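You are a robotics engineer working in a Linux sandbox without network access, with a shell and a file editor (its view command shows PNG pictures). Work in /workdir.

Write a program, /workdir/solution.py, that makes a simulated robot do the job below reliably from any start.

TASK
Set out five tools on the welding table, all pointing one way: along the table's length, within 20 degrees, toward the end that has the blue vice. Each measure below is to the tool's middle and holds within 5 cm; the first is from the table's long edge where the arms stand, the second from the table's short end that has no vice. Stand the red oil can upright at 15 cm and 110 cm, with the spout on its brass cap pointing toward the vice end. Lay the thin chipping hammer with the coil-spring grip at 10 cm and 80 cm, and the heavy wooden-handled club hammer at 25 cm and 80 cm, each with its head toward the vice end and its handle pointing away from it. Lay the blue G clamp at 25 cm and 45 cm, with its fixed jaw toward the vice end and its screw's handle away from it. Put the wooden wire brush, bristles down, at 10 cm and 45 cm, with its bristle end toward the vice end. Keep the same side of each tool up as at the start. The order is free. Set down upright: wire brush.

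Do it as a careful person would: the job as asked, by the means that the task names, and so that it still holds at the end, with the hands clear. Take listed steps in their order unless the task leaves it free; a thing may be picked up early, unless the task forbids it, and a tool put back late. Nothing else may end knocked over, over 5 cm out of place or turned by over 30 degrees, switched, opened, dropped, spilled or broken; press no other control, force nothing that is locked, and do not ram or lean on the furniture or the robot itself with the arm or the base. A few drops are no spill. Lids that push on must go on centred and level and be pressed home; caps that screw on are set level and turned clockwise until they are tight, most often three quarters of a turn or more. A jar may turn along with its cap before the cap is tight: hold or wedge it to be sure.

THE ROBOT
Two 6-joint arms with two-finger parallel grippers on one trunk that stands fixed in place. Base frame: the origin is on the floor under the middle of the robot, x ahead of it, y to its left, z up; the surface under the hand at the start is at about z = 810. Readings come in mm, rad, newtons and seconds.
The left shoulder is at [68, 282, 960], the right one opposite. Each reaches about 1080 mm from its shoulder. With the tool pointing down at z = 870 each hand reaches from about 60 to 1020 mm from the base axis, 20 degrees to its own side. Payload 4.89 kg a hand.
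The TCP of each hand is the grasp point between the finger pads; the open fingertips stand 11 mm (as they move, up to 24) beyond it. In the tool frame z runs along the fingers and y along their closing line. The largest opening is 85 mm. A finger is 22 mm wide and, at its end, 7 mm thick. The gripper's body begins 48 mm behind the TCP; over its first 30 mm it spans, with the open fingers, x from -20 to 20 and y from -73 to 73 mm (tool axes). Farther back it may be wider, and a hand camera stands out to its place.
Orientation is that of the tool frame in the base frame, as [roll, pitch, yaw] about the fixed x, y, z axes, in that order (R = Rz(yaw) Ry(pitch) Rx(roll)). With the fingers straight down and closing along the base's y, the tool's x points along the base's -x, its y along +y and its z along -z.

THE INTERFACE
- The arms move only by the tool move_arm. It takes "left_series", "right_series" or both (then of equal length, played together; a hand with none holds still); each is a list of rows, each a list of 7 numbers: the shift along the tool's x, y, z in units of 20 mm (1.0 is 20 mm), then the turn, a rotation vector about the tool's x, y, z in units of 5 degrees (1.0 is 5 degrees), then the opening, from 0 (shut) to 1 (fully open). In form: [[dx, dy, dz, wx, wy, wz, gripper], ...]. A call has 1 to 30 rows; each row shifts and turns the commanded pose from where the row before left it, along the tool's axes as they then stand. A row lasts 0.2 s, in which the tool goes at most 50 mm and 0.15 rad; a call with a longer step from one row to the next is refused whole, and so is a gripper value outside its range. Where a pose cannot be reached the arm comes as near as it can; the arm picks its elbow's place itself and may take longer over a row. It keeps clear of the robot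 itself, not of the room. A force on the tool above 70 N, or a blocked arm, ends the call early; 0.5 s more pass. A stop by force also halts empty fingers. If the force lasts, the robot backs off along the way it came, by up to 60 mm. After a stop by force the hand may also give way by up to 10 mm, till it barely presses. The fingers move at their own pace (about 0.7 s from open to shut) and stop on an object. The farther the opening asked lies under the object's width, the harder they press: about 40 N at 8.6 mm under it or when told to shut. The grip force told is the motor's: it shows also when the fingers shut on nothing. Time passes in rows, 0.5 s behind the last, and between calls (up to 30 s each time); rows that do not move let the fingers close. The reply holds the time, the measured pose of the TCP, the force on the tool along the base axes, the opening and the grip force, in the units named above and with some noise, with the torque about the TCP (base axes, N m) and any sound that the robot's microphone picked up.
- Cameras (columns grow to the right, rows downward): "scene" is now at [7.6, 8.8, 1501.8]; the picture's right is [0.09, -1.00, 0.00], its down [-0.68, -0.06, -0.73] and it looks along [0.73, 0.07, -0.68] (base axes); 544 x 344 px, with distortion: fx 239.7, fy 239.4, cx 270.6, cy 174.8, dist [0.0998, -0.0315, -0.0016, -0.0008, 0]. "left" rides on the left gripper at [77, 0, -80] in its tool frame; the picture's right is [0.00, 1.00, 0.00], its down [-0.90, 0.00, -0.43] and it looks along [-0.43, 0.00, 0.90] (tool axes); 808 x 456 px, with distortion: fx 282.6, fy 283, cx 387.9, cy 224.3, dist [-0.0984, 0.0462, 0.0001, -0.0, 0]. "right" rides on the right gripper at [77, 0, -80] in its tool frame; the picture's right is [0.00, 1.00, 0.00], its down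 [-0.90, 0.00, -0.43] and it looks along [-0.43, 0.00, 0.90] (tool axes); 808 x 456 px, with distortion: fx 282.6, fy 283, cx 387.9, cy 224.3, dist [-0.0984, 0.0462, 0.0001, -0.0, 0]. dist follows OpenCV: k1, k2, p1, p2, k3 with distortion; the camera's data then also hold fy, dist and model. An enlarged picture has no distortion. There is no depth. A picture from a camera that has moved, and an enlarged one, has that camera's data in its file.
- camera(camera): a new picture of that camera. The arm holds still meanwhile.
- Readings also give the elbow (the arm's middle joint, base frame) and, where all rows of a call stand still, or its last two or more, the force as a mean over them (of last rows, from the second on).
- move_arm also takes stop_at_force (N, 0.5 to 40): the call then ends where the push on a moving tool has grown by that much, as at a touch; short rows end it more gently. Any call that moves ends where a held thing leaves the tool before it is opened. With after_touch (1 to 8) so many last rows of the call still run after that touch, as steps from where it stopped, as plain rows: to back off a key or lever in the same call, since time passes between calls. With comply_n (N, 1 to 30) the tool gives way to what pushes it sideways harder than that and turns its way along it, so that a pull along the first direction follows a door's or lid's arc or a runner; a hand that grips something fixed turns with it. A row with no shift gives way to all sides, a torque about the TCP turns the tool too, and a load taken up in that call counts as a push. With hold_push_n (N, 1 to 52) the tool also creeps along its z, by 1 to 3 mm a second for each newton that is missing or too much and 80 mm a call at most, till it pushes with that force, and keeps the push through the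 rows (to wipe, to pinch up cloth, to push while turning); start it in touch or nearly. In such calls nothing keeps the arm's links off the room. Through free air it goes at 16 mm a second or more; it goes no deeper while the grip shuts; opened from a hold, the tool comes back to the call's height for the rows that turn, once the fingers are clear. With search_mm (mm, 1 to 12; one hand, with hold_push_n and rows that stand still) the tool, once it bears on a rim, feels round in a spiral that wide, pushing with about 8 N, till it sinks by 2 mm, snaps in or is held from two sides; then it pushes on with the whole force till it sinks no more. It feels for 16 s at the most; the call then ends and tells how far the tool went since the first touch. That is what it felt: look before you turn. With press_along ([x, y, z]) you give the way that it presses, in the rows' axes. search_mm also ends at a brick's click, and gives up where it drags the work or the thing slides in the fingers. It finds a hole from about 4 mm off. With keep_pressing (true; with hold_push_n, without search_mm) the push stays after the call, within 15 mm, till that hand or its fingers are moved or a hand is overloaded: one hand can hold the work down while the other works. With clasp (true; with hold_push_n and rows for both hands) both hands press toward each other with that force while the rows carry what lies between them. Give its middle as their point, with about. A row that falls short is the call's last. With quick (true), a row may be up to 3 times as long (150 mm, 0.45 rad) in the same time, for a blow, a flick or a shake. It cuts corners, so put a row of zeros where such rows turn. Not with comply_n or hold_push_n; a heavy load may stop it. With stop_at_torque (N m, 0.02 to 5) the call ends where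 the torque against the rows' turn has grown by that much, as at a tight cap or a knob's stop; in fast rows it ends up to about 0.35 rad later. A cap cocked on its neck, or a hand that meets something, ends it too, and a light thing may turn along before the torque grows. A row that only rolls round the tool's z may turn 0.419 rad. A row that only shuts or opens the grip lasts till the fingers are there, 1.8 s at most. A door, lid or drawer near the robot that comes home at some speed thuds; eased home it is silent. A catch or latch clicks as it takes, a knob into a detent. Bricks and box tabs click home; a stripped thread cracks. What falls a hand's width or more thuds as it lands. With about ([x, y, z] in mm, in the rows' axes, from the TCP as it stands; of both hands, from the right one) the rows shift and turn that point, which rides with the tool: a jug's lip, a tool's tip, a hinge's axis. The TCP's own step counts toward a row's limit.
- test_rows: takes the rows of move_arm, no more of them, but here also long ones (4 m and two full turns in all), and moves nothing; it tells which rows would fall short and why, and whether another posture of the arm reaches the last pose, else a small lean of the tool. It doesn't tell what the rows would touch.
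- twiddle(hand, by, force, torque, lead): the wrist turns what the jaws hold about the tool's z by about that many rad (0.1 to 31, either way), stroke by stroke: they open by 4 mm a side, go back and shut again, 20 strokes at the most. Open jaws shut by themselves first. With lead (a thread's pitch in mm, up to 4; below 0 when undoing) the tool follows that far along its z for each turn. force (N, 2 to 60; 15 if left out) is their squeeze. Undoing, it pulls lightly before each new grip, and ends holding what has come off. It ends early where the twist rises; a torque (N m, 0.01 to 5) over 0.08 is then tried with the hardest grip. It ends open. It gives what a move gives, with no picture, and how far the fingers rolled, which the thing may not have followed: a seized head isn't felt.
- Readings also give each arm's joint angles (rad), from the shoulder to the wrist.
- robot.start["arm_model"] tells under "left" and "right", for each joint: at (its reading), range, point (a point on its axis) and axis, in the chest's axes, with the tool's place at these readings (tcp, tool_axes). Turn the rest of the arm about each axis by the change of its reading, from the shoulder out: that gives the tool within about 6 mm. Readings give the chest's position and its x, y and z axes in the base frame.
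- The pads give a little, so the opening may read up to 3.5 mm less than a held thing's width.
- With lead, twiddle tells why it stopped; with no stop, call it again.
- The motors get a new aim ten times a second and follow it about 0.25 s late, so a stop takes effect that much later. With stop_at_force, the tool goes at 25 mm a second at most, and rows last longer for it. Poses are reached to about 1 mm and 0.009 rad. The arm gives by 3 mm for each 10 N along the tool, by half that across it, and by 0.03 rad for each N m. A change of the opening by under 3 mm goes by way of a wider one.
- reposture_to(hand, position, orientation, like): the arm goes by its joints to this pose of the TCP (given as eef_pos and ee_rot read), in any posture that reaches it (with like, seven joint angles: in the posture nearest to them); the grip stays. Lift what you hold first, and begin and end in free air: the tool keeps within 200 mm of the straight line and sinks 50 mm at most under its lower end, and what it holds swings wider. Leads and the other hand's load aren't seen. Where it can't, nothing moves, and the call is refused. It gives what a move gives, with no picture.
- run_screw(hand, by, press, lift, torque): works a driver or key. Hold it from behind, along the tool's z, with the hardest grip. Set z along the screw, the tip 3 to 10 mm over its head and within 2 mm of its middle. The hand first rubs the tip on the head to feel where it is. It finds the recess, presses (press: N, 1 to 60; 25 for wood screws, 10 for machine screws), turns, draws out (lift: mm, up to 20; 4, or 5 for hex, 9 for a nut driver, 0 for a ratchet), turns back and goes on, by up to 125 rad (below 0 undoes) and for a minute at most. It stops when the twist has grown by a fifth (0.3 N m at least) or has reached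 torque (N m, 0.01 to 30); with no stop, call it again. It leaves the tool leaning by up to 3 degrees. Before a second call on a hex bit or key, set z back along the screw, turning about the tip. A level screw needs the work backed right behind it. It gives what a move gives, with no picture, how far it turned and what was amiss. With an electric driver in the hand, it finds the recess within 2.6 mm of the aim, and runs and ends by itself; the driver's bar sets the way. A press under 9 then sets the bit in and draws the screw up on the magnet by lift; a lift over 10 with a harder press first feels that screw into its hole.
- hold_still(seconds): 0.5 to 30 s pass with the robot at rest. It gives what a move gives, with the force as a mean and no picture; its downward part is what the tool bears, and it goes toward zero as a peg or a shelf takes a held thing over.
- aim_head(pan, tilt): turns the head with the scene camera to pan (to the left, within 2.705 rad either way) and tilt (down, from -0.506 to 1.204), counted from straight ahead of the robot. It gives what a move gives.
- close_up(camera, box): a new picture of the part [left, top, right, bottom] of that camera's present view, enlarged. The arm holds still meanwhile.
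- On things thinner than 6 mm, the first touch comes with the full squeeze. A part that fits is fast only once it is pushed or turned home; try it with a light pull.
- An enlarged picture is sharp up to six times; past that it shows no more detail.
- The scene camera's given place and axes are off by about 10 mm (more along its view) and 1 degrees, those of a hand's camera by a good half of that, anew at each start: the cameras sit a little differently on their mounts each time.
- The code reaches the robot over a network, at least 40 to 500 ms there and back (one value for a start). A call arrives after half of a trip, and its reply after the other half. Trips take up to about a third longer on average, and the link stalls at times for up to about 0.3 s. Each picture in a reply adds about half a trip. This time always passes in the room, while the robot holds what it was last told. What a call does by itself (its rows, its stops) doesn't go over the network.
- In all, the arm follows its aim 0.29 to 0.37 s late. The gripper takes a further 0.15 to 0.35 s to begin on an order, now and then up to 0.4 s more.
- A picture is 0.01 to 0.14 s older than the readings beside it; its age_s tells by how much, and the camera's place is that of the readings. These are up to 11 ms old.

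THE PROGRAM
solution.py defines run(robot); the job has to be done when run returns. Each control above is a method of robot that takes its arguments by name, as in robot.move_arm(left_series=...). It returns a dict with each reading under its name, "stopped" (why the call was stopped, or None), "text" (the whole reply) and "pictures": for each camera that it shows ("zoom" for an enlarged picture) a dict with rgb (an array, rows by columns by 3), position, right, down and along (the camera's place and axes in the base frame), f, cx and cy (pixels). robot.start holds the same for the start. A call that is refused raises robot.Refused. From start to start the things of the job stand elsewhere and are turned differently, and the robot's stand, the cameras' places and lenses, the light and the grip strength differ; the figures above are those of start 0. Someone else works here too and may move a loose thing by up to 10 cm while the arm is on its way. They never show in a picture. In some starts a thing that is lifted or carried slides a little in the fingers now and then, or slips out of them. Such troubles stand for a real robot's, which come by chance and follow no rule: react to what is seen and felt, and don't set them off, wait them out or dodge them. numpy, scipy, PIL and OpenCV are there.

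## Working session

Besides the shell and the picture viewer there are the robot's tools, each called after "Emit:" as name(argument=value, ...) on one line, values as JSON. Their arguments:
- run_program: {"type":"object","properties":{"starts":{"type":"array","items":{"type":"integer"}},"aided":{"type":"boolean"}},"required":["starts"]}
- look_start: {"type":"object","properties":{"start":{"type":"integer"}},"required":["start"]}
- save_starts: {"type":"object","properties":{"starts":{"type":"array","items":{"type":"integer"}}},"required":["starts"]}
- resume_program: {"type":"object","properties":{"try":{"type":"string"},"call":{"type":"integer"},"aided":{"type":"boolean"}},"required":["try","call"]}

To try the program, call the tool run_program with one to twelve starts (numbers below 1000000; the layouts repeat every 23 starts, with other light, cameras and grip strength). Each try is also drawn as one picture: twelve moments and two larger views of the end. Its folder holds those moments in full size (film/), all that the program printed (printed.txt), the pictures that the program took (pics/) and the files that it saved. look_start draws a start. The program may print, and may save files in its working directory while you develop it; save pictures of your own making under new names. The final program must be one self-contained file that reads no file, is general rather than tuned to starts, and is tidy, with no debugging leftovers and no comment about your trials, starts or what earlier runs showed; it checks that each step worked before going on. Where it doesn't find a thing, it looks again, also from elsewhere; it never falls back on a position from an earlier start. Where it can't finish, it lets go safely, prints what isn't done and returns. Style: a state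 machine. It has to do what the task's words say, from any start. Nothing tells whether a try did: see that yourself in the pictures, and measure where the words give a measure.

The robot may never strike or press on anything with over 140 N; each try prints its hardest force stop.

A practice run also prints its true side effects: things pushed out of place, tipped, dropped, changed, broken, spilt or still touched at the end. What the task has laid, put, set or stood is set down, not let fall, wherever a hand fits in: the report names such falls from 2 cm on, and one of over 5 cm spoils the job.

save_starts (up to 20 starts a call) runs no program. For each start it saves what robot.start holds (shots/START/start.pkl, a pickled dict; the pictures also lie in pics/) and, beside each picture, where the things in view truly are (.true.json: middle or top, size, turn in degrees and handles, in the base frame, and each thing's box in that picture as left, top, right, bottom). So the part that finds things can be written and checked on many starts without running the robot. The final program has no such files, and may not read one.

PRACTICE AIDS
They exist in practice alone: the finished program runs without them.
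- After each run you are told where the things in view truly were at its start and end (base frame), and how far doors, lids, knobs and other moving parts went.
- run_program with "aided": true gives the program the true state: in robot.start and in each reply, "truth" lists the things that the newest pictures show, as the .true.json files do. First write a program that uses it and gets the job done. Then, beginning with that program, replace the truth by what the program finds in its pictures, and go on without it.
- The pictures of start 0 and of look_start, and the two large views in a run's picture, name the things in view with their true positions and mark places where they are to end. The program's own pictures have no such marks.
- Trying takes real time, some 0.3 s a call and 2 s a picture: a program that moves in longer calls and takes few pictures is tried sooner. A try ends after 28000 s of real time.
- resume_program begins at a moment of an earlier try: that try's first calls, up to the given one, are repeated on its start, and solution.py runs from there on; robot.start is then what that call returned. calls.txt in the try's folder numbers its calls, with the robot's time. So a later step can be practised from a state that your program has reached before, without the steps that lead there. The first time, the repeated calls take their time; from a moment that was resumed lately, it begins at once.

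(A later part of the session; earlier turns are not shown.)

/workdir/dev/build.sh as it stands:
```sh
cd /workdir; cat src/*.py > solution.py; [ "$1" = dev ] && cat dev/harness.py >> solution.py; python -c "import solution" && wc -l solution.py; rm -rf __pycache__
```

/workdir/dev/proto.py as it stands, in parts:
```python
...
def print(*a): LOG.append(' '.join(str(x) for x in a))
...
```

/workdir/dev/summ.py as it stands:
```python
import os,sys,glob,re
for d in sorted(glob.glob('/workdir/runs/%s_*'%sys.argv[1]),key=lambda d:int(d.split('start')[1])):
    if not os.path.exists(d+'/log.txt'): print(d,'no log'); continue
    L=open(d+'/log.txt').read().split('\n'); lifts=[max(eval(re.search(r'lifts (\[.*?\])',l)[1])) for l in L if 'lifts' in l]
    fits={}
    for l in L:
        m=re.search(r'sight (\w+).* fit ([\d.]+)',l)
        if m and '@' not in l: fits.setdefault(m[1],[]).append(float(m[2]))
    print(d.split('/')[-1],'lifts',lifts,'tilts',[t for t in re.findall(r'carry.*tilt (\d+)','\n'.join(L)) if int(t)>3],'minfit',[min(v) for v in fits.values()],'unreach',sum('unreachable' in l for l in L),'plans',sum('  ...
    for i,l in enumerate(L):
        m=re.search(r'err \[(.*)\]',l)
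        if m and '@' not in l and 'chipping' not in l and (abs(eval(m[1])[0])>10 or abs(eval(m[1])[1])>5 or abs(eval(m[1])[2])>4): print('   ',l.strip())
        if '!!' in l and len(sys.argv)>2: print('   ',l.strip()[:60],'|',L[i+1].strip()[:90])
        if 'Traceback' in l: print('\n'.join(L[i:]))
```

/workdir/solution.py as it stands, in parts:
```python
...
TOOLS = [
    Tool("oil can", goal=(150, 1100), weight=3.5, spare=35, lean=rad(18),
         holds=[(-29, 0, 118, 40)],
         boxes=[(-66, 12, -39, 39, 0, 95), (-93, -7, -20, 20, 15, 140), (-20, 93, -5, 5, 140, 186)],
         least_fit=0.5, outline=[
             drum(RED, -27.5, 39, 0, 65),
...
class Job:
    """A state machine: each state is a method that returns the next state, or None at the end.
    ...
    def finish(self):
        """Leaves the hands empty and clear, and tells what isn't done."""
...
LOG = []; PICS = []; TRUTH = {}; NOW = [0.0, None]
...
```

Emit:
run_program(starts=[36,37,38,39,40,41,42], aided=true)

```text
start 36: the program ran to its end; ended at 414 s after 248 calls; force stops 0; side effects: none; picture: runs/016_start36/film.png
truly, at the start (base frame, mm): oil can middle [650.0, -380.0, 903.0], turned 30.0 degrees; welding table top [730.0, -200.0, 810.0], turned -90.0 degrees; chipping hammer middle [625.0, -73.0, 822.0], turned 0.0 degrees; club hammer middle [577.0, 138.0, 830.0], turned 31.0 degrees; g clamp middle [757.0, 581.0, 823.0], turned -162.0 degrees; wire brush middle [747.0, 450.0, 830.0], turned -4.0 degrees; stem beam clamp lever middle [760.0, -213.0, 918.0], turned to 0.0 degrees (shut 0.0, open 60.0); cotton rag middle [480.0, 580.0, 813.0]; stem beam clamp arm middle [760.0, -275.0, 869.0], turned to 0.0 degrees (shut -2.0, open 82.0);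 clamped stem beam middle [799.0, -290.0, 830.0], turned 0.0 degrees; spattered gas nozzle middle [652.0, -462.0, 827.0], turned -120.0 degrees; square end beam middle [920.0, 234.0, 830.0], turned -90.0 degrees
truly, at the end (base frame, mm): oil can middle [482.0, -382.0, 903.0], turned 90.0 degrees; welding table top [730.0, -200.0, 810.0], turned -90.0 degrees; chipping hammer middle [432.0, -87.0, 822.0], turned -90.0 degrees; club hammer middle [583.0, -87.0, 830.0], turned -90.0 degrees; g clamp middle [582.0, 267.0, 823.0], turned -90.0 degrees; wire brush middle [433.0, 265.0, 830.0], turned -90.0 degrees; square offcut middle [450.0, -650.0, 830.0], turned -90.0 degrees; cotton rag middle [480.0, 580.0, 813.0]; square offcut middle [450.0, -750.0, 830.0], turned -90.0 degrees; test plate middle [640.0, -700.0, 812.0], turned -86.0 degrees; spattered gas nozzle middle [652.0, -462.0, 827.0], turned -120.0 degrees; torch trigger middle [711.0, -607.0, 827.0], slid to -0.0 (shut 0.0, open 5.0); welding torch middle [708.0, -605.0, 827.0], turned -120.0 degrees
truly, parts that move: stem beam clamp lever turns from 0 (shut) to 60 (open) degrees: 0 at the start, 0 to 0 on the way, 0 at the end; stem beam clamp arm turns from -2 (shut) to 82 (open) degrees: 0 at the start, 0 to 0 on the way, 0 at the end; torch trigger slides from 0 (shut) to 5 (open) mm: -0 at the start, -0 to -0 on the way, -0 at the end; head beam clamp arm turns from -2 (shut) to 82 (open) degrees: 0 at the start, 0 to 0 on the way, 0 at the end; head beam clamp lever turns from 0 (shut) to 60 (open) degrees: 0 at the start, 0 to 0 on the way, 0 at the end; square end beam clamp lever turns from 0 (shut) to 60 (open) degrees: 0 at the start, 0 to 0 on the way, 0 at the end; square end beam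 clamp arm turns from -2 (shut) to 82 (open) degrees: 0 at the start, 0 to 0 on the way, 0 at the end; earth clamp magnet switch turns from 0 (shut) to 90 (open) degrees: 0 at the start, 0 to 0 on the way, 0 at the end
club hammer: stopped in row 7 (left hand): the held thing left the tool; the commanded pose is now the measured one
club hammer: the fingers stand at 18 mm, not at its 26 mm
G clamp: the fingers stand at 0 mm, not at its 22 mm
G clamp: stopped in row 7 (left hand): the held thing left the tool; the commanded pose is now the measured one
All five tools are set out.

start 37: the program ran to its end; ended at 365 s after 173 calls; force stops 0; side effects: none; picture: runs/016_start37/film.png
truly, at the start (base frame, mm): oil can middle [700.0, -330.0, 903.0], turned 30.0 degrees; welding table top [780.0, -150.0, 810.0], turned -90.0 degrees; chipping hammer middle [653.0, -32.0, 822.0], turned 7.0 degrees; club hammer middle [632.0, 225.0, 830.0], turned -111.0 degrees; g clamp middle [716.0, 491.0, 823.0], turned -157.0 degrees; wire brush middle [915.0, 372.0, 830.0], turned 87.0 degrees; stem beam clamp lever middle [810.0, -163.0, 918.0], turned to 0.0 degrees (shut 0.0, open 60.0); stem beam clamp arm middle [810.0, -225.0, 869.0], turned to 0.0 degrees (shut -2.0, open 82.0); spattered gas nozzle middle [702.0, -412.0, 827.0], turned -120.0 degrees; clamped stem beam middle [849.0, -240.0, 830.0], turned 0.0 degrees; head beam clamp arm middle [985.0, -160.0, 869.0], turned to 0.0 degrees (shut -2.0, open 82.0); clamped head beam middle [970.0, -230.0, 830.0], turned -90.0 degrees; spare gas nozzle middle [870.0, 120.0, 836.0], turned -90.0 degrees; square end beam middle [970.0, 283.0, 830.0], turned -90.0 degrees; cotton rag middle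 [530.0, 630.0, 813.0]; torch trigger middle [761.0, -557.0, 827.0], slid to -0.0 (shut 0.0, open 5.0)
truly, at the end (base frame, mm): oil can middle [532.0, -337.0, 903.0], turned 91.0 degrees; welding table top [780.0, -150.0, 810.0], turned -90.0 degrees; chipping hammer middle [480.0, -36.0, 822.0], turned -90.0 degrees; club hammer middle [632.0, -35.0, 830.0], turned -90.0 degrees; g clamp middle [628.0, 318.0, 823.0], turned -90.0 degrees; wire brush middle [479.0, 313.0, 830.0], turned -90.0 degrees; square offcut middle [500.0, -600.0, 830.0], turned -90.0 degrees; square offcut middle [500.0, -700.0, 830.0], turned -90.0 degrees; cotton rag middle [530.0, 630.0, 813.0]; thick plate middle [500.0, -850.0, 815.0], turned -90.0 degrees; test plate middle [690.0, -650.0, 812.0], turned -86.0 degrees
truly, parts that move: stem beam clamp lever turns from 0 (shut) to 60 (open) degrees: 0 at the start, 0 to 0 on the way, 0 at the end; stem beam clamp arm turns from -2 (shut) to 82 (open) degrees: 0 at the start, 0 to 0 on the way, 0 at the end; head beam clamp arm turns from -2 (shut) to 82 (open) degrees: 0 at the start, 0 to 0 on the way, 0 at the end; torch trigger slides from 0 (shut) to 5 (open) mm: -0 at the start, -0 to -0 on the way, -0 at the end; square end beam clamp arm turns from -2 (shut) to 82 (open) degrees: 0 at the start, 0 to 0 on the way, 0 at the end; square end beam clamp lever turns from 0 (shut) to 60 (open) degrees: 0 at the start, 0 to 0 on the way, 0 at the end; head beam clamp lever turns from 0 (shut) to 60 (open) degrees: 0 at the start, 0 to 0 on the way, 0 at the end; earth clamp magnet switch turns from 0 (shut) to 90 (open) degrees: 0 at the start, 0 to 0 on the way, 0 at the end
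All five tools are set out.

start 38: the program ran to its end; ended at 613 s after 292 calls; force stops 0; side effects: none; picture: runs/016_start38/film.png
truly, at the start (base frame, mm): oil can middle [609.0, -382.0, 903.0], turned -91.0 degrees; welding table top [780.0, -250.0, 810.0], turned -90.0 degrees; chipping hammer middle [699.0, -149.0, 822.0], turned 180.0 degrees; club hammer middle [725.0, 77.0, 830.0], turned -106.0 degrees; g clamp middle [822.0, 524.0, 823.0], turned -44.0 degrees; wire brush middle [912.0, 239.0, 830.0], turned -94.0 degrees; stem beam clamp lever middle [810.0, -263.0, 918.0], turned to 0.0 degrees (shut 0.0, open 60.0); stem beam clamp arm middle [810.0, -325.0, 869.0], turned to 0.0 degrees (shut -2.0, open 82.0); clamped stem beam middle [849.0, -340.0, 830.0], turned 0.0 degrees; spattered gas nozzle middle [702.0, -512.0, 827.0], turned -120.0 degrees; cotton rag middle [530.0, 530.0, 813.0]; spare gas nozzle middle [870.0, 20.0, 836.0], turned -90.0 degrees; head beam clamp arm middle [985.0, -260.0, 869.0], turned to 0.0 degrees (shut -2.0, open 82.0)
truly, at the end (base frame, mm): oil can middle [529.0, -427.0, 903.0], turned 90.0 degrees; welding table top [780.0, -250.0, 810.0], turned -90.0 degrees; chipping hammer middle [481.0, -131.0, 822.0], turned -90.0 degrees; club hammer middle [631.0, -134.0, 830.0], turned -90.0 degrees; g clamp middle [632.0, 220.0, 823.0], turned -90.0 degrees; wire brush middle [482.0, 219.0, 830.0], turned -90.0 degrees; square offcut middle [500.0, -700.0, 830.0], turned -90.0 degrees; cotton rag middle [530.0, 530.0, 813.0]; square offcut middle [500.0, -800.0, 830.0], turned -90.0 degrees; spattered gas nozzle middle [702.0, -512.0, 827.0], turned -120.0 degrees; test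 plate middle [690.0, -750.0, 812.0], turned -86.0 degrees
truly, parts that move: stem beam clamp lever turns from 0 (shut) to 60 (open) degrees: 0 at the start, 0 to 0 on the way, 0 at the end; stem beam clamp arm turns from -2 (shut) to 82 (open) degrees: 0 at the start, 0 to 0 on the way, 0 at the end; head beam clamp arm turns from -2 (shut) to 82 (open) degrees: 0 at the start, 0 to 0 on the way, 0 at the end; head beam clamp lever turns from 0 (shut) to 60 (open) degrees: 0 at the start, 0 to 0 on the way, 0 at the end; square end beam clamp arm turns from -2 (shut) to 82 (open) degrees: 0 at the start, 0 to 0 on the way, 0 at the end; square end beam clamp lever turns from 0 (shut) to 60 (open) degrees: 0 at the start, 0 to 0 on the way, 0 at the end; earth clamp magnet switch turns from 0 (shut) to 90 (open) degrees: 0 at the start, 0 to 0 on the way, 0 at the end; torch trigger slides from 0 (shut) to 5 (open) mm: -0 at the start, -0 to -0 on the way, -0 at the end
oil can: the fingers stand at 18 mm, not at its 40 mm
chipping hammer: no longer seen between the fingers
chipping hammer: stopped in row 7 (right hand): the held thing left the tool; the commanded pose is now the measured one
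wire brush: stopped in row 7 (left hand): the held thing left the tool; the commanded pose is now the measured one
G clamp: the fingers stand at 11 mm, not at its 22 mm
All five tools are set out.

start 39: the program ran to its end; ended at 390 s after 177 calls; force stops 0; side effects: none; picture: runs/016_start39/film.png
truly, at the start (base frame, mm): oil can middle [615.0, -300.0, 903.0], turned 7.0 degrees; welding table top [780.0, -200.0, 810.0], turned -90.0 degrees; chipping hammer middle [759.0, -83.0, 822.0], turned 16.0 degrees; club hammer middle [487.0, 122.0, 830.0], turned -20.0 degrees; g clamp middle [789.0, 506.0, 823.0], turned -48.0 degrees; wire brush middle [850.0, 250.0, 830.0], turned -115.0 degrees; stem beam clamp lever middle [810.0, -213.0, 918.0], turned to 0.0 degrees (shut 0.0, open 60.0); stem beam clamp arm middle [810.0, -275.0, 869.0], turned to 0.0 degrees (shut -2.0, open 82.0); cotton rag middle [530.0, 580.0, 813.0]; spare gas nozzle middle [870.0, 70.0, 836.0], turned -90.0 degrees; spattered gas nozzle middle [702.0, -462.0, 827.0], turned -120.0 degrees; clamped stem beam middle [849.0, -290.0, 830.0], turned 0.0 degrees
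truly, at the end (base frame, mm): oil can middle [532.0, -382.0, 903.0], turned 90.0 degrees; welding table top [780.0, -200.0, 810.0], turned -90.0 degrees; chipping hammer middle [482.0, -85.0, 822.0], turned -90.0 degrees; club hammer middle [632.0, -83.0, 830.0], turned -90.0 degrees; g clamp middle [633.0, 272.0, 823.0], turned -90.0 degrees; wire brush middle [483.0, 269.0, 830.0], turned -90.0 degrees; square offcut middle [500.0, -650.0, 830.0], turned -90.0 degrees; square offcut middle [500.0, -750.0, 830.0], turned -90.0 degrees; cotton rag middle [530.0, 580.0, 813.0]; test plate middle [690.0, -700.0, 812.0], turned -86.0 degrees
truly, parts that move: stem beam clamp lever turns from 0 (shut) to 60 (open) degrees: 0 at the start, 0 to 0 on the way, 0 at the end; stem beam clamp arm turns from -2 (shut) to 82 (open) degrees: 0 at the start, 0 to 0 on the way, 0 at the end; head beam clamp arm turns from -2 (shut) to 82 (open) degrees: 0 at the start, 0 to 0 on the way, 0 at the end; head beam clamp lever turns from 0 (shut) to 60 (open) degrees: 0 at the start, 0 to 0 on the way, 0 at the end; earth clamp magnet switch turns from 0 (shut) to 90 (open) degrees: 0 at the start, 0 to 0 on the way, 0 at the end; torch trigger slides from 0 (shut) to 5 (open) mm: -0 at the start, -0 to -0 on the way, -0 at the end; square end beam clamp arm turns from -2 (shut) to 82 (open) degrees: 0 at the start, 0 to 0 on the way, 0 at the end; square end beam clamp lever turns from 0 (shut) to 60 (open) degrees: 0 at the start, 0 to 0 on the way, 0 at the end
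club hammer: no longer seen between the fingers
All five tools are set out.

start 40: the program ran to its end; ended at 320 s after 176 calls; force stops 0; side effects: none; picture: runs/016_start40/film.png
truly, at the start (base frame, mm): oil can middle [750.0, -380.0, 903.0], turned 30.0 degrees; welding table top [830.0, -200.0, 810.0], turned -90.0 degrees; chipping hammer middle [686.0, -101.0, 822.0], turned -124.0 degrees; club hammer middle [637.0, 236.0, 830.0], turned -61.0 degrees; g clamp middle [806.0, 561.0, 823.0], turned 178.0 degrees; wire brush middle [840.0, 205.0, 830.0], turned -95.0 degrees; stem beam clamp lever middle [860.0, -213.0, 918.0], turned to 0.0 degrees (shut 0.0, open 60.0); stem beam clamp arm middle [860.0, -275.0, 869.0], turned to 0.0 degrees (shut -2.0, open 82.0); clamped stem beam middle [899.0, -290.0, 830.0], turned 0.0 degrees; spattered gas nozzle middle [752.0, -462.0, 827.0], turned -120.0 degrees; cotton rag middle [580.0, 580.0, 813.0]; head beam clamp arm middle [1035.0, -210.0, 869.0], turned to 0.0 degrees (shut -2.0, open 82.0); clamped head beam middle [1020.0, -280.0, 830.0], turned -90.0 degrees
truly, at the end (base frame, mm): oil can middle [582.0, -388.0, 903.0], turned 90.0 degrees; welding table top [830.0, -200.0, 810.0], turned -90.0 degrees; chipping hammer middle [532.0, -85.0, 822.0], turned -90.0 degrees; club hammer middle [682.0, -87.0, 830.0], turned -90.0 degrees; g clamp middle [681.0, 266.0, 823.0], turned -90.0 degrees; wire brush middle [531.0, 265.0, 830.0], turned -90.0 degrees; square offcut middle [550.0, -650.0, 830.0], turned -90.0 degrees; square offcut middle [550.0, -750.0, 830.0], turned -90.0 degrees; cotton rag middle [580.0, 580.0, 813.0]
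truly, parts that move: stem beam clamp lever turns from 0 (shut) to 60 (open) degrees: 0 at the start, 0 to 0 on the way, 0 at the end; stem beam clamp arm turns from -2 (shut) to 82 (open) degrees: 0 at the start, 0 to 0 on the way, 0 at the end; head beam clamp arm turns from -2 (shut) to 82 (open) degrees: 0 at the start, 0 to 0 on the way, 0 at the end; head beam clamp lever turns from 0 (shut) to 60 (open) degrees: 0 at the start, 0 to 0 on the way, 0 at the end; torch trigger slides from 0 (shut) to 5 (open) mm: -0 at the start, -0 to -0 on the way, -0 at the end; earth clamp magnet switch turns from 0 (shut) to 90 (open) degrees: 0 at the start, 0 to 0 on the way, 0 at the end; square end beam clamp arm turns from -2 (shut) to 82 (open) degrees: 0 at the start, 0 to 0 on the way, 0 at the end; square end beam clamp lever turns from 0 (shut) to 60 (open) degrees: 0 at the start, 0 to 0 on the way, 0 at the end
club hammer: no longer seen between the fingers
All five tools are set out.

start 41: the program ran to its end; ended at 356 s after 176 calls; force stops 0; side effects: none; picture: runs/016_start41/film.png
truly, at the start (base frame, mm): oil can middle [491.0, -264.0, 903.0], turned 156.0 degrees; welding table top [730.0, -200.0, 810.0], turned -90.0 degrees; chipping hammer middle [741.0, -96.0, 822.0], turned -171.0 degrees; club hammer middle [570.0, 164.0, 830.0], turned -49.0 degrees; g clamp middle [735.0, 523.0, 823.0], turned -130.0 degrees; wire brush middle [800.0, 250.0, 830.0], turned -115.0 degrees; stem beam clamp lever middle [760.0, -213.0, 918.0], turned to 0.0 degrees (shut 0.0, open 60.0); stem beam clamp arm middle [760.0, -275.0, 869.0], turned to 0.0 degrees (shut -2.0, open 82.0); clamped stem beam middle [799.0, -290.0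, 830.0], turned 0.0 degrees; spattered gas nozzle middle [652.0, -462.0, 827.0], turned -120.0 degrees; cotton rag middle [480.0, 580.0, 813.0]; square end beam middle [920.0, 233.0, 830.0], turned -90.0 degrees; head beam clamp arm middle [935.0, -210.0, 869.0], turned to 0.0 degrees (shut -2.0, open 82.0); spare gas nozzle middle [820.0, 70.0, 836.0], turned -90.0 degrees; square end beam clamp arm middle [935.0, 160.0, 869.0], turned to 0.0 degrees (shut -2.0, open 82.0); clamped head beam middle [920.0, -280.0, 830.0], turned -90.0 degrees
truly, at the end (base frame, mm): oil can middle [483.0, -379.0, 903.0], turned 90.0 degrees; welding table top [730.0, -200.0, 810.0], turned -90.0 degrees; chipping hammer middle [431.0, -83.0, 822.0], turned -90.0 degrees; club hammer middle [581.0, -85.0, 830.0], turned -90.0 degrees; g clamp middle [581.0, 271.0, 823.0], turned -90.0 degrees; wire brush middle [432.0, 269.0, 830.0], turned -90.0 degrees; square offcut middle [450.0, -650.0, 830.0], turned -90.0 degrees; cotton rag middle [480.0, 580.0, 813.0]; square offcut middle [450.0, -750.0, 830.0], turned -90.0 degrees; test plate middle [640.0, -700.0, 812.0], turned -86.0 degrees; spattered gas nozzle middle [652.0, -462.0, 827.0], turned -120.0 degrees; torch trigger middle [711.0, -607.0, 827.0], slid to -0.0 (shut 0.0, open 5.0); welding torch middle [707.0, -605.0, 827.0], turned -120.0 degrees
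truly, parts that move: stem beam clamp lever turns from 0 (shut) to 60 (open) degrees: 0 at the start, 0 to 0 on the way, 0 at the end; stem beam clamp arm turns from -2 (shut) to 82 (open) degrees: 0 at the start, 0 to 0 on the way, 0 at the end; head beam clamp arm turns from -2 (shut) to 82 (open) degrees: 0 at the start, 0 to 0 on the way, 0 at the end; square end beam clamp arm turns from -2 (shut) to 82 (open) degrees: 0 at the start, 0 to 0 on the way, 0 at the end; torch trigger slides from 0 (shut) to 5 (open) mm: -0 at the start, -0 to -0 on the way, -0 at the end; head beam clamp lever turns from 0 (shut) to 60 (open) degrees: 0 at the start, 0 to 0 on the way, 0 at the end; square end beam clamp lever turns from 0 (shut) to 60 (open) degrees: 0 at the start, 0 to 0 on the way, 0 at the end; earth clamp magnet switch turns from 0 (shut) to 90 (open) degrees: 0 at the start, 0 to 0 on the way, 0 at the end
club hammer: no longer seen between the fingers
All five tools are set out.

start 42: the program ran to its end; ended at 325 s after 177 calls; force stops 0; side effects: none; picture: runs/016_start42/film.png
truly, at the start (base frame, mm): oil can middle [662.0, -304.0, 903.0], turned -4.0 degrees; welding table top [830.0, -250.0, 810.0], turned -90.0 degrees; chipping hammer middle [758.0, -123.0, 822.0], turned 172.0 degrees; club hammer middle [710.0, 30.0, 830.0], turned 0.0 degrees; g clamp middle [798.0, 572.0, 823.0], turned 103.0 degrees; wire brush middle [823.0, 251.0, 830.0], turned -93.0 degrees; cotton rag middle [580.0, 530.0, 813.0]; stem beam clamp lever middle [860.0, -263.0, 918.0], turned to 0.0 degrees (shut 0.0, open 60.0)
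truly, at the end (base frame, mm): oil can middle [582.0, -434.0, 903.0], turned 90.0 degrees; welding table top [830.0, -250.0, 810.0], turned -90.0 degrees; chipping hammer middle [532.0, -134.0, 822.0], turned -90.0 degrees; club hammer middle [682.0, -136.0, 830.0], turned -90.0 degrees; g clamp middle [682.0, 221.0, 823.0], turned -90.0 degrees; wire brush middle [531.0, 216.0, 830.0], turned -90.0 degrees; square offcut middle [550.0, -700.0, 830.0], turned -90.0 degrees; cotton rag middle [580.0, 530.0, 813.0]; square offcut middle [550.0, -800.0, 830.0], turned -90.0 degrees
truly, parts that move: stem beam clamp lever turns from 0 (shut) to 60 (open) degrees: 0 at the start, 0 to 0 on the way, 0 at the end; stem beam clamp arm turns from -2 (shut) to 82 (open) degrees: 0 at the start, 0 to 0 on the way, 0 at the end; head beam clamp arm turns from -2 (shut) to 82 (open) degrees: 0 at the start, 0 to 0 on the way, 0 at the end; head beam clamp lever turns from 0 (shut) to 60 (open) degrees: 0 at the start, 0 to 0 on the way, 0 at the end; torch trigger slides from 0 (shut) to 5 (open) mm: -0 at the start, -0 to -0 on the way, -0 at the end; earth clamp magnet switch turns from 0 (shut) to 90 (open) degrees: 0 at the start, 0 to 0 on the way, 0 at the end; square end beam clamp arm turns from -2 (shut) to 82 (open) degrees: 0 at the start, 0 to 0 on the way, 0 at the end; square end beam clamp lever turns from 0 (shut) to 60 (open) degrees: 0 at the start, 0 to 0 on the way, 0 at the end
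wire brush: no longer seen between the fingers
All five tools are set out.
```

```bash
cd /workdir; python dev/summ.py 016 v | cut -c1-220; echo; grep -h "lowered" runs/01[456]_*/log.txt | awk '{print $3}' | sort -n | tr '\n' ' '; echo; grep -B1 -A3 '!!' runs/016_start38/log.txt | grep -v "@" | cut -c1-150 | head -40; grep -c hand_over runs/01[456]_*/log.txt | grep -v ":0"
```

```text
016_start36 lifts [22, 22, 29, 22, 22, 22, 29, 29, 29] tilts ['4'] minfit [0.5, 0.58, 0.89, 0.72, 0.74] unreach 0 plans 9
    !! stopped in row 7 (left hand): the held thing left the too | 222.1 carry club hammer pose [706, 88, 864, -14, 0, 0] open 0.0 grip 19 F [0.4, 0.3, -0.1]
    !! the fingers stand at 18 mm, not at its 26 mm | 251.3 carry club hammer pose [712, 78, 860, -5, 0, 0] open 18.2 grip 8 F [-2.0, -1.4, 6.2]
    !! the fingers stand at 0 mm, not at its 22 mm | 321.3 carry g clamp pose [761, 544, 859, 18, 0, 0] open 0.0 grip 11 F [0.8, 0.3, 0.4] tilt
    !! stopped in row 7 (left hand): the held thing left the too | 349.1 carry g clamp pose [724, 540, 860, 32, 0, 0] open 0.0 grip 20 F [0.0, 0.3, -0.9] til
016_start37 lifts [22, 22, 49, 29, 22] tilts [] minfit [0.57, 0.61, 0.76, 0.57, 0.74] unreach 0 plans 5
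016_start38 lifts [22, 22, 22, 22, 58, 22, 22, 22, 49, 49] tilts ['178', '178'] minfit [0.5, 0.55, 0.8, 0.53, 0.69] unreach 0 plans 10
    !! the fingers stand at 18 mm, not at its 40 mm | 130.5 carry oil can pose [533, -399, 950, -18, -18, 0] open 17.8 grip 28 F [0.4, 0.6, 0.8]
    !! no longer seen between the fingers | 200.3 descend chipping hammer pose [688, -146, 881, 0, 0, 0] open 45.4 grip 0 F [-0.8, 2.0
    !! stopped in row 7 (right hand): the held thing left the to | 243.1 carry chipping hammer pose [477, -141, 859, 90, 0, 0] open 0.0 grip 23 F [0.3, 0.3, 
    !! stopped in row 7 (left hand): the held thing left the too | 346.5 carry wire brush pose [482, 184, 876, 90, 0, 0] open 24.2 grip 0 F [-0.3, 0.4, 0.0] 
    !! the fingers stand at 11 mm, not at its 22 mm | 431.7 carry g clamp pose [854, 546, 860, -44, 0, 0] open 10.8 grip 2 F [-0.5, 0.9, -0.9] t
016_start39 lifts [22, 22, 22, 22, 29] tilts ['11'] minfit [0.5, 0.52, 0.87, 0.7, 0.74] unreach 0 plans 6
    !! no longer seen between the fingers | 203.0 descend club hammer pose [547, 101, 882, -19, 0, 0] open 56.0 grip 0 F [0.4, -0.5, 0
016_start40 lifts [22, 22, 62, 22, 22] tilts [] minfit [0.55, 0.58, 0.86, 0.78, 0.75] unreach 0 plans 6
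    !! no longer seen between the fingers | 212.6 descend club hammer pose [667, 178, 882, -61, 0, 0] open 56.1 grip 0 F [-0.2, -0.4, 
016_start41 lifts [22, 22, 58, 22, 22] tilts [] minfit [0.46, 0.47, 0.88, 0.73, 0.76] unreach 0 plans 6
    !! no longer seen between the fingers | 236.6 descend club hammer pose [614, 114, 883, -49, 0, 0] open 55.9 grip 0 F [0.4, 0.1, 0.
016_start42 lifts [22, 29, 22, 29, 22] tilts [] minfit [0.56, 0.53, 0.87, 0.63, 0.73] unreach 0 plans 6
    !! no longer seen between the fingers | 174.0 descend wire brush pose [822, 218, 898, 86, 0, 0] open 55.2 grip 0 F [0.4, -0.8, -0.

-4.3 -1.8 -1.8 -1.4 -1.3 -1.2 -1.2 -1.2 -1.1 -1.1 -0.9 -0.9 -0.8 -0.8 -0.8 -0.8 -0.7 -0.7 -0.7 -0.6 -0.5 -0.5 -0.5 -0.5 -0.4 -0.3 -0.3 -0.2 -0.2 -0.2 -0.2 -0.2 -0.1 -0.1 -0.1 -0.1 0.0 0.0 0.0 0.0 0.1 0.1 0.1 0.1 0.1 0.1 0.1 0.1 0.1 0.2 0.2 0.2 0.2 0.3 0.3 0.3 0.4 0.4 0.4 0.4 0.4 0.4 0.4 0.5 0.5 0.5 0.6 0.7 0.7 0.8 0.8 0.8 0.8 0.9 0.9 0.9 1.0 1.0 1.1 1.1 1.1 1.2 1.2 1.2 1.3 1.3 1.6 1.7 1.8 1.9 2.8 3.1 3.2 3.6 4.1 4.1 4.3 4.3 4.7 10.4 11.2 22.2 26.3 26.3 
      lifts [22, 22, 22, 22, 22, 22, 22, 22, 22, 22, 22, 22, 22, 22, 22, 22] bend [569, -403, -1]
  !! the fingers stand at 18 mm, not at its 40 mm
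 130.5 carry oil can pose [533, -399, 950, -18, -18, 0] open 17.8 grip 28 F [0.4, 0.6, 0.8] tilt 0 (19s)
      lowered to 22.2 open 17.8
 139.2 recover oil can pose [534, -399, 1027, -18, -18, 0] open 85.3 grip 0 F [0.2, 0.0, 0.3] tilt 0 (12s)
--
      #26 sight chipping hammer [765, -170, 178] fit 0.55 share 1.00 err [3, 1, 0]
  !! no longer seen between the fingers
 200.3 descend chipping hammer pose [688, -146, 881, 0, 0, 0] open 45.4 grip 0 F [-0.8, 2.0, -0.1] tilt 1 (11s)
 204.9 recover chipping hammer pose [688, -147, 937, 0, 0, 0] open 85.1 grip 0 F [0.1, 0.6, -0.6] tilt 1 (4s)
      #28 sight chipping hammer [768, -170, -182] fit 0.79 share 1.00 err [0, 1, 0]
--
      lifts [22, 22, 22, 22, 22, 22, 22, 22, 22, 22, 22, 22, 22, 22, 22, 22] bend [690, -219, -136]
  !! stopped in row 7 (right hand): the held thing left the tool; the commanded pose is now the measured one
 243.1 carry chipping hammer pose [477, -141, 859, 90, 0, 0] open 0.0 grip 23 F [0.3, 0.3, 0.3] tilt 1 (24s)
 249.5 recover chipping hammer pose [478, -140, 938, 90, 0, 0] open 84.9 grip 0 F [-0.7, 0.0, -0.3] tilt 1 (8s)
      #33 sight chipping hammer [506, -147, -97] fit 0.79 share 1.00 err [1, 0, 0]
--
      lifts [30, 30, 22, 22, 22, 58, 58, 58, 58, 58, 22, 22, 22, 22, 22, 22] bend [762, 301, -92]
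  !! stopped in row 7 (left hand): the held thing left the tool; the commanded pose is now the measured one
 346.5 carry wire brush pose [482, 184, 876, 90, 0, 0] open 24.2 grip 0 F [-0.3, 0.4, 0.0] tilt 178 (25s)
 352.5 recover wire brush pose [482, 185, 954, 90, 0, 0] open 85.3 grip 0 F [0.1, -1.3, -0.3] tilt 178 (7s)
      #43 sight wire brush [455, 229, -90] fit 0.80 share 1.00 err [1, 2, 0]
--
      lifts [22, 22, 22, 22, 22, 22, 22, 22, 22, 22, 22, 22, 22, 22, 22, 22] bend [727, 372, -67]
  !! the fingers stand at 11 mm, not at its 22 mm
 431.7 carry g clamp pose [854, 546, 860, -44, 0, 0] open 10.8 grip 2 F [-0.5, 0.9, -0.9] tilt 0 (3s)
      lowered to 11.2 open 0.0
 440.9 recover g clamp pose [854, 546, 937, -44, 0, 0] open 85.1 grip 0 F [0.7, 0.8, -0.6] tilt 0 (11s)
runs/016_start38/log.txt:1
```

View /workdir/runs/016_start38/film.png

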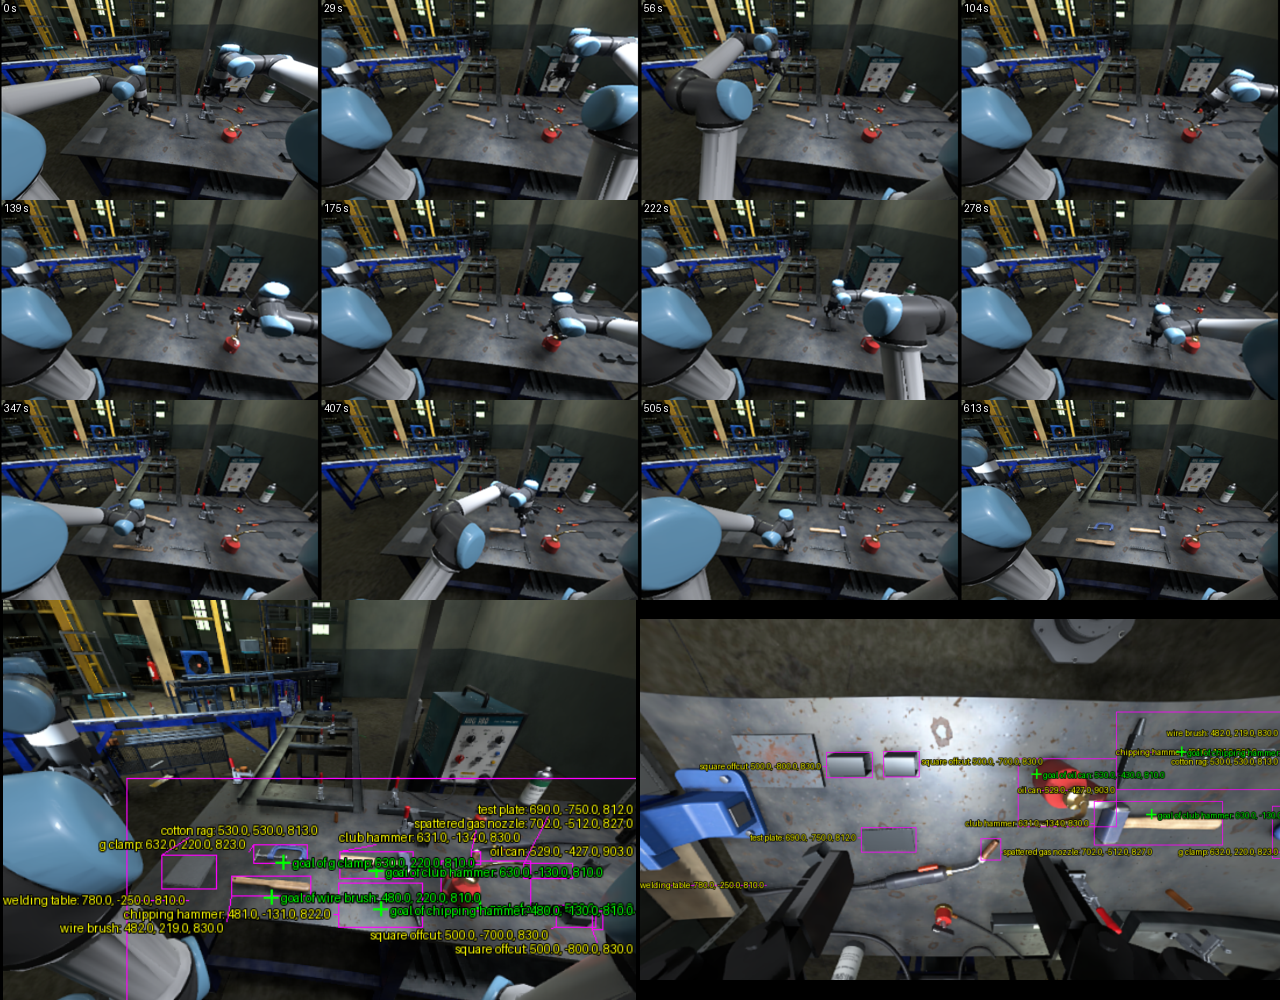

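```bash
cd /workdir && cat > dev/swaptest.py <<'EOF'


# ---- practice script: lays the tools on each other's goals, then lets the job sort them out
def loop(job, state):
    for _ in range(150):
        if not state: break
        try: state = state()
        except Setback as e: state = job.recover
def script(job):
    real = {t: t.goal for t in TOOLS}
    can, chip, brush, club, clamp = TOOLS
    chip.goal, club.goal, brush.goal, clamp.goal = (250, 780), (110, 790), (260, 440), (120, 430)
    loop(job, job.survey)
    LOG.append('=== swapped'); open('log.txt', 'w').write('\n'.join(LOG) + '\n')
    for t in TOOLS: t.goal = real[t]
    job.tries.clear(); job.failed_grasps.clear()
    loop(job, job.choose)
    job.finish()
Job.run = script
EOF
sh dev/build.sh dev; cat dev/swaptest.py >> solution.py; python -c "import solution"; rm -rf __pycache__
```

```text
1268 solution.py
```

Emit:
run_program(starts=[24,28], aided=true)

```text
start 24: the program ran to its end; ended at 606 s after 325 calls; force stops 0; side effects: none; picture: runs/017_start24/film.png
truly, at the start (base frame, mm): oil can middle [778.0, -323.0, 903.0], turned -6.0 degrees; welding table top [780.0, -150.0, 810.0], turned -90.0 degrees; chipping hammer middle [745.0, -59.0, 822.0], turned -159.0 degrees; club hammer middle [660.0, 130.0, 830.0], turned 0.0 degrees; g clamp middle [792.0, 678.0, 823.0], turned -172.0 degrees; wire brush middle [850.0, 300.0, 830.0], turned -115.0 degrees; stem beam clamp lever middle [810.0, -163.0, 918.0], turned to 0.0 degrees (shut 0.0, open 60.0); stem beam clamp arm middle [810.0, -225.0, 869.0], turned to 0.0 degrees (shut -2.0, open 82.0); clamped stem beam middle [849.0, -240.0, 830.0], turned 0.0 degrees; spattered gas nozzle middle [702.0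, -412.0, 827.0], turned -120.0 degrees; cotton rag middle [530.0, 630.0, 813.0]; head beam clamp arm middle [985.0, -160.0, 869.0], turned to 0.0 degrees (shut -2.0, open 82.0); spare gas nozzle middle [870.0, 120.0, 836.0], turned -90.0 degrees; clamped head beam middle [970.0, -230.0, 830.0], turned -90.0 degrees; square end beam middle [970.0, 283.0, 830.0], turned -90.0 degrees; square end beam clamp arm middle [985.0, 210.0, 869.0], turned to 0.0 degrees (shut -2.0, open 82.0)
truly, at the end (base frame, mm): oil can middle [532.0, -334.0, 903.0], turned 90.0 degrees; welding table top [780.0, -150.0, 810.0], turned -90.0 degrees; chipping hammer middle [481.0, -34.0, 822.0], turned -90.0 degrees; club hammer middle [631.0, -36.0, 830.0], turned -90.0 degrees; g clamp middle [631.0, 315.0, 823.0], turned -90.0 degrees; wire brush middle [482.0, 318.0, 830.0], turned -90.0 degrees; square offcut middle [500.0, -600.0, 830.0], turned -90.0 degrees; square offcut middle [500.0, -700.0, 830.0], turned -90.0 degrees; cotton rag middle [530.0, 630.0, 813.0]; thick plate middle [500.0, -850.0, 815.0], turned -90.0 degrees; test plate middle [690.0, -650.0, 812.0], turned -86.0 degrees
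truly, parts that move: stem beam clamp lever turns from 0 (shut) to 60 (open) degrees: 0 at the start, 0 to 0 on the way, 0 at the end; stem beam clamp arm turns from -2 (shut) to 82 (open) degrees: 0 at the start, 0 to 0 on the way, 0 at the end; head beam clamp arm turns from -2 (shut) to 82 (open) degrees: 0 at the start, 0 to 0 on the way, 0 at the end; square end beam clamp arm turns from -2 (shut) to 82 (open) degrees: 0 at the start, 0 to 0 on the way, 0 at the end; head beam clamp lever turns from 0 (shut) to 60 (open) degrees: 0 at the start, 0 to 0 on the way, 0 at the end; earth clamp magnet switch turns from 0 (shut) to 90 (open) degrees: 0 at the start, 0 to 0 on the way, 0 at the end; torch trigger slides from 0 (shut) to 5 (open) mm: -0 at the start, -0 to -0 on the way, -0 at the end; square end beam clamp lever turns from 0 (shut) to 60 (open) degrees: 0 at the start, 0 to 0 on the way, 0 at the end
All five tools are set out.

start 28: the program ran to its end; ended at 599 s after 308 calls; force stops 0; side effects: none; picture: runs/017_start28/film.png
truly, at the start (base frame, mm): oil can middle [569.0, -207.0, 903.0], turned -170.0 degrees; welding table top [730.0, -200.0, 810.0], turned -90.0 degrees; chipping hammer middle [685.0, -68.0, 822.0], turned 0.0 degrees; club hammer middle [575.0, 114.0, 830.0], turned 11.0 degrees; g clamp middle [487.0, 404.0, 823.0], turned -152.0 degrees; wire brush middle [800.0, 250.0, 830.0], turned -115.0 degrees; stem beam clamp lever middle [760.0, -213.0, 918.0], turned to 0.0 degrees (shut 0.0, open 60.0); stem beam clamp arm middle [760.0, -275.0, 869.0], turned to 0.0 degrees (shut -2.0, open 82.0); cotton rag middle [480.0, 580.0, 813.0]; spattered gas nozzle middle [652.0, -462.0, 827.0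], turned -120.0 degrees; clamped stem beam middle [799.0, -290.0, 830.0], turned 0.0 degrees; square end beam middle [920.0, 233.0, 830.0], turned -90.0 degrees
truly, at the end (base frame, mm): oil can middle [482.0, -379.0, 903.0], turned 89.0 degrees; welding table top [730.0, -200.0, 810.0], turned -90.0 degrees; chipping hammer middle [433.0, -81.0, 822.0], turned -90.0 degrees; club hammer middle [582.0, -86.0, 830.0], turned -90.0 degrees; g clamp middle [582.0, 270.0, 823.0], turned -90.0 degrees; wire brush middle [433.0, 264.0, 830.0], turned -90.0 degrees; square offcut middle [450.0, -650.0, 830.0], turned -90.0 degrees; cotton rag middle [480.0, 580.0, 813.0]; square offcut middle [450.0, -750.0, 830.0], turned -90.0 degrees; test plate middle [640.0, -700.0, 812.0], turned -86.0 degrees; spattered gas nozzle middle [652.0, -462.0, 827.0], turned -120.0 degrees; torch trigger middle [711.0, -607.0, 827.0], slid to -0.0 (shut 0.0, open 5.0)
truly, parts that move: stem beam clamp lever turns from 0 (shut) to 60 (open) degrees: 0 at the start, 0 to 0 on the way, 0 at the end; stem beam clamp arm turns from -2 (shut) to 82 (open) degrees: 0 at the start, 0 to 0 on the way, 0 at the end; torch trigger slides from 0 (shut) to 5 (open) mm: -0 at the start, -0 to -0 on the way, -0 at the end; head beam clamp arm turns from -2 (shut) to 82 (open) degrees: 0 at the start, 0 to 0 on the way, 0 at the end; head beam clamp lever turns from 0 (shut) to 60 (open) degrees: 0 at the start, 0 to 0 on the way, 0 at the end; square end beam clamp lever turns from 0 (shut) to 60 (open) degrees: 0 at the start, 0 to 0 on the way, 0 at the end; square end beam clamp arm turns from -2 (shut) to 82 (open) degrees: 0 at the start, 0 to 0 on the way, 0 at the end; earth clamp magnet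 switch turns from 0 (shut) to 90 (open) degrees: 0 at the start, 0 to 0 on the way, 0 at the end
All five tools are set out.
```

```bash
cd /workdir; for s in 24 28; do echo == $s; sed -n '/=== swapped/,$p' runs/017_start$s/log.txt | grep " plan \|lifts\|!!" | sed 's/ open.*from/ from/; s/lifts/L/' | cut -c1-130; done
```

```text
== 24
 337.7 plan chipping hammer left flip 3 hold 12 from [635, -15, -90] to [757, 44, -90] (9s)
      L [22, 22, 22, 22, 22, 22, 22, 22, 22, 22, 22, 22, 22, 22, 22, 22] bend [692, 16, -90]
 389.9 plan club hammer right flip 0 hold 82 from [493, -26, -90] to [632, -31, -90] (7s)
      L [22, 22, 22, 22, 29, 29, 29, 29, 29, 29, 29, 29, 29, 22, 22, 22] bend [552, -28, -90]
 436.3 plan chipping hammer left flip 3 hold 12 from [756, 43, -91] to [482, -31, -90] (7s)
      L [22, 58, 58, 58, 62, 62, 62, 62, 62, 62, 62, 62, 62, 62, 62, 22] bend [552, 6, -91]
 474.1 plan wire brush left flip 3 hold 35 from [640, 326, -91] to [732, 319, -90] (2s)
      L [22, 22, 22, 22, 22, 22, 22, 22, 22, 22, 22, 22, 22, 22, 22, 22] bend [686, 324, -90]
 511.6 plan g clamp left flip 3 hold 8 from [502, 338, -90] to [632, 319, -90] (1s)
      L [29, 29, 29, 29, 29, 29, 29, 29, 29, 29, 29, 29, 22, 22, 22, 22] bend [622, 329, -90]
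 547.9 plan wire brush left flip 3 hold 35 from [731, 320, -90] to [482, 319, -90] (1s)
      L [22, 49, 49, 49, 49, 49, 49, 49, 49, 49, 49, 49, 22, 22, 22, 22] bend [622, 319, -90]
== 28
 322.3 plan chipping hammer right flip 3 hold 12 from [581, -63, -91] to [707, -6, -90] (10s)
      L [22, 22, 22, 22, 22, 22, 22, 22, 22, 22, 22, 22, 22, 22, 22, 22] bend [642, -33, -90]
 369.9 plan club hammer right flip 3 hold 82 from [442, -73, -90] to [582, -81, -90] (2s)
      L [22, 22, 29, 29, 29, 29, 29, 29, 29, 29, 22, 22, 22, 22, 22, 22] bend [572, -77, -90]
 413.8 plan chipping hammer right flip 3 hold 12 from [705, -5, -90] to [432, -81, -90] (1s)
      L [58, 58, 58, 58, 58, 58, 58, 22, 22, 22, 22, 22, 22, 22, 22, 22] bend [432, 26, -90]
 457.7 plan wire brush left flip 3 hold 35 from [609, 295, -91] to [682, 294, -90] (8s)
      L [22, 22, 22, 22, 22, 22, 22, 22, 22, 22, 22, 22, 22, 22, 22, 22] bend [646, 294, -90]
 496.3 plan g clamp left flip 0 hold 8 from [454, 287, -89] to [582, 269, -90] (2s)
      L [29, 29, 29, 29, 29, 29, 29, 29, 29, 29, 29, 29, 29, 29, 29, 29] bend [572, 277, -90]
 538.1 plan wire brush left flip 0 hold 35 from [681, 296, -90] to [432, 269, -90] (1s)
      L [28, 49, 49, 49, 49, 49, 49, 49, 49, 49, 49, 49, 22, 22, 22, 22] bend [572, 284, -90]
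```

```bash
cd /workdir && cat > dev/margins.py <<'EOF'
import glob,re,sys,collections,numpy as np
F=collections.defaultdict(list); M=collections.defaultdict(list)
for d in sorted(glob.glob('/workdir/runs/01[4-7]_*')+glob.glob('/workdir/runs/008_*')):
    pend=[]
    for l in open(d+'/log.txt'):
        m=re.search(r'#(\d+) sight (\w+) \w+(@-?\d+)? .* fit ([\d.]+) share ([\d.]+)',l)
        if m: pend.append((m[1],m[2],m[3],float(m[4]),float(m[5]))); continue
        m=re.match(r'\s*[\d.]+ (\w+)',l)
        if m:
            for n,t,v,f,s in pend:
                if not v: F[m[1],t].append((f,s,d[-11:]))
                if v=='@180':
                    up=[p for p in pend if p[0]==n and p[1]=='wire' and not p[2]]
                    if up: M[m[1]].append(round((up[0][3]-.25)*up[0][4]-(f-.25)*s,2))
            pend=[]
for k in sorted(F):
    if k[0]!='descend':
        v=sorted(F[k]); print(k,len(v),'lowest fits',[x[0] for x in v[:4]],'median',np.median([x[0] for x in v]).round(2),'min share',min(x[1] for x in v))
for k in M: print(k,sorted(M[k])[:8])
EOF
python dev/margins.py
```

```text
('approach', 'G') 33 lowest fits [0.72, 0.74, 0.74, 0.75] median 0.78 min share 0.97
('approach', 'chipping') 35 lowest fits [0.59, 0.62, 0.62, 0.63] median 0.72 min share 0.9
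('approach', 'club') 41 lowest fits [0.67, 0.69, 0.7, 0.71] median 0.77 min share 0.76
('approach', 'oil') 29 lowest fits [0.67, 0.7, 0.71, 0.71] median 0.74 min share 1.0
('approach', 'wire') 49 lowest fits [0.68, 0.69, 0.7, 0.7] median 0.94 min share 0.75
('inspect', 'G') 30 lowest fits [0.73, 0.73, 0.73, 0.73] median 0.76 min share 0.97
('inspect', 'chipping') 32 lowest fits [0.62, 0.63, 0.63, 0.65] median 0.73 min share 0.9
('inspect', 'club') 30 lowest fits [0.71, 0.72, 0.73, 0.73] median 0.74 min share 0.73
('inspect', 'oil') 28 lowest fits [0.66, 0.66, 0.67, 0.67] median 0.72 min share 1.0
('inspect', 'wire') 31 lowest fits [0.87, 0.89, 0.9, 0.91] median 0.93 min share 0.78
('relocate', 'G') 3 lowest fits [0.85, 0.86, 0.87] median 0.86 min share 1.0
('relocate', 'chipping') 3 lowest fits [0.73, 0.79, 0.79] median 0.79 min share 0.91
('relocate', 'club') 11 lowest fits [0.78, 0.78, 0.79, 0.79] median 0.8 min share 0.95
('relocate', 'oil') 1 lowest fits [0.75] median 0.75 min share 1.0
('relocate', 'wire') 12 lowest fits [0.8, 0.82, 0.83, 0.83] median 0.91 min share 1.0
('review', 'G') 30 lowest fits [0.72, 0.73, 0.73, 0.74] median 0.76 min share 1.0
('review', 'chipping') 30 lowest fits [0.53, 0.59, 0.6, 0.6] median 0.65 min share 1.0
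('review', 'club') 30 lowest fits [0.63, 0.67, 0.69, 0.7] median 0.76 min share 1.0
('review', 'oil') 30 lowest fits [0.56, 0.57, 0.59, 0.59] median 0.63 min share 1.0
('review', 'wire') 30 lowest fits [0.61, 0.88, 0.89, 0.89] median 0.93 min share 1.0
('survey', 'G') 31 lowest fits [0.7, 0.7, 0.71, 0.73] median 0.75 min share 1.0
('survey', 'chipping') 31 lowest fits [0.52, 0.53, 0.54, 0.55] median 0.59 min share 1.0
('survey', 'club') 31 lowest fits [0.67, 0.7, 0.7, 0.72] median 0.77 min share 1.0
('survey', 'oil') 31 lowest fits [0.53, 0.54, 0.56, 0.57] median 0.61 min share 1.0
('survey', 'wire') 31 lowest fits [0.42, 0.43, 0.44, 0.76] median 0.87 min share 1.0
survey [0.27, 0.28, 0.28, 0.29, 0.33, 0.34, 0.37, 0.38]
review [0.11, 0.12, 0.12, 0.12, 0.13, 0.13, 0.13, 0.13]
relocate [-0.14, 0.03, 0.05, 0.06, 0.08, 0.08, 0.23, 0.27]
```

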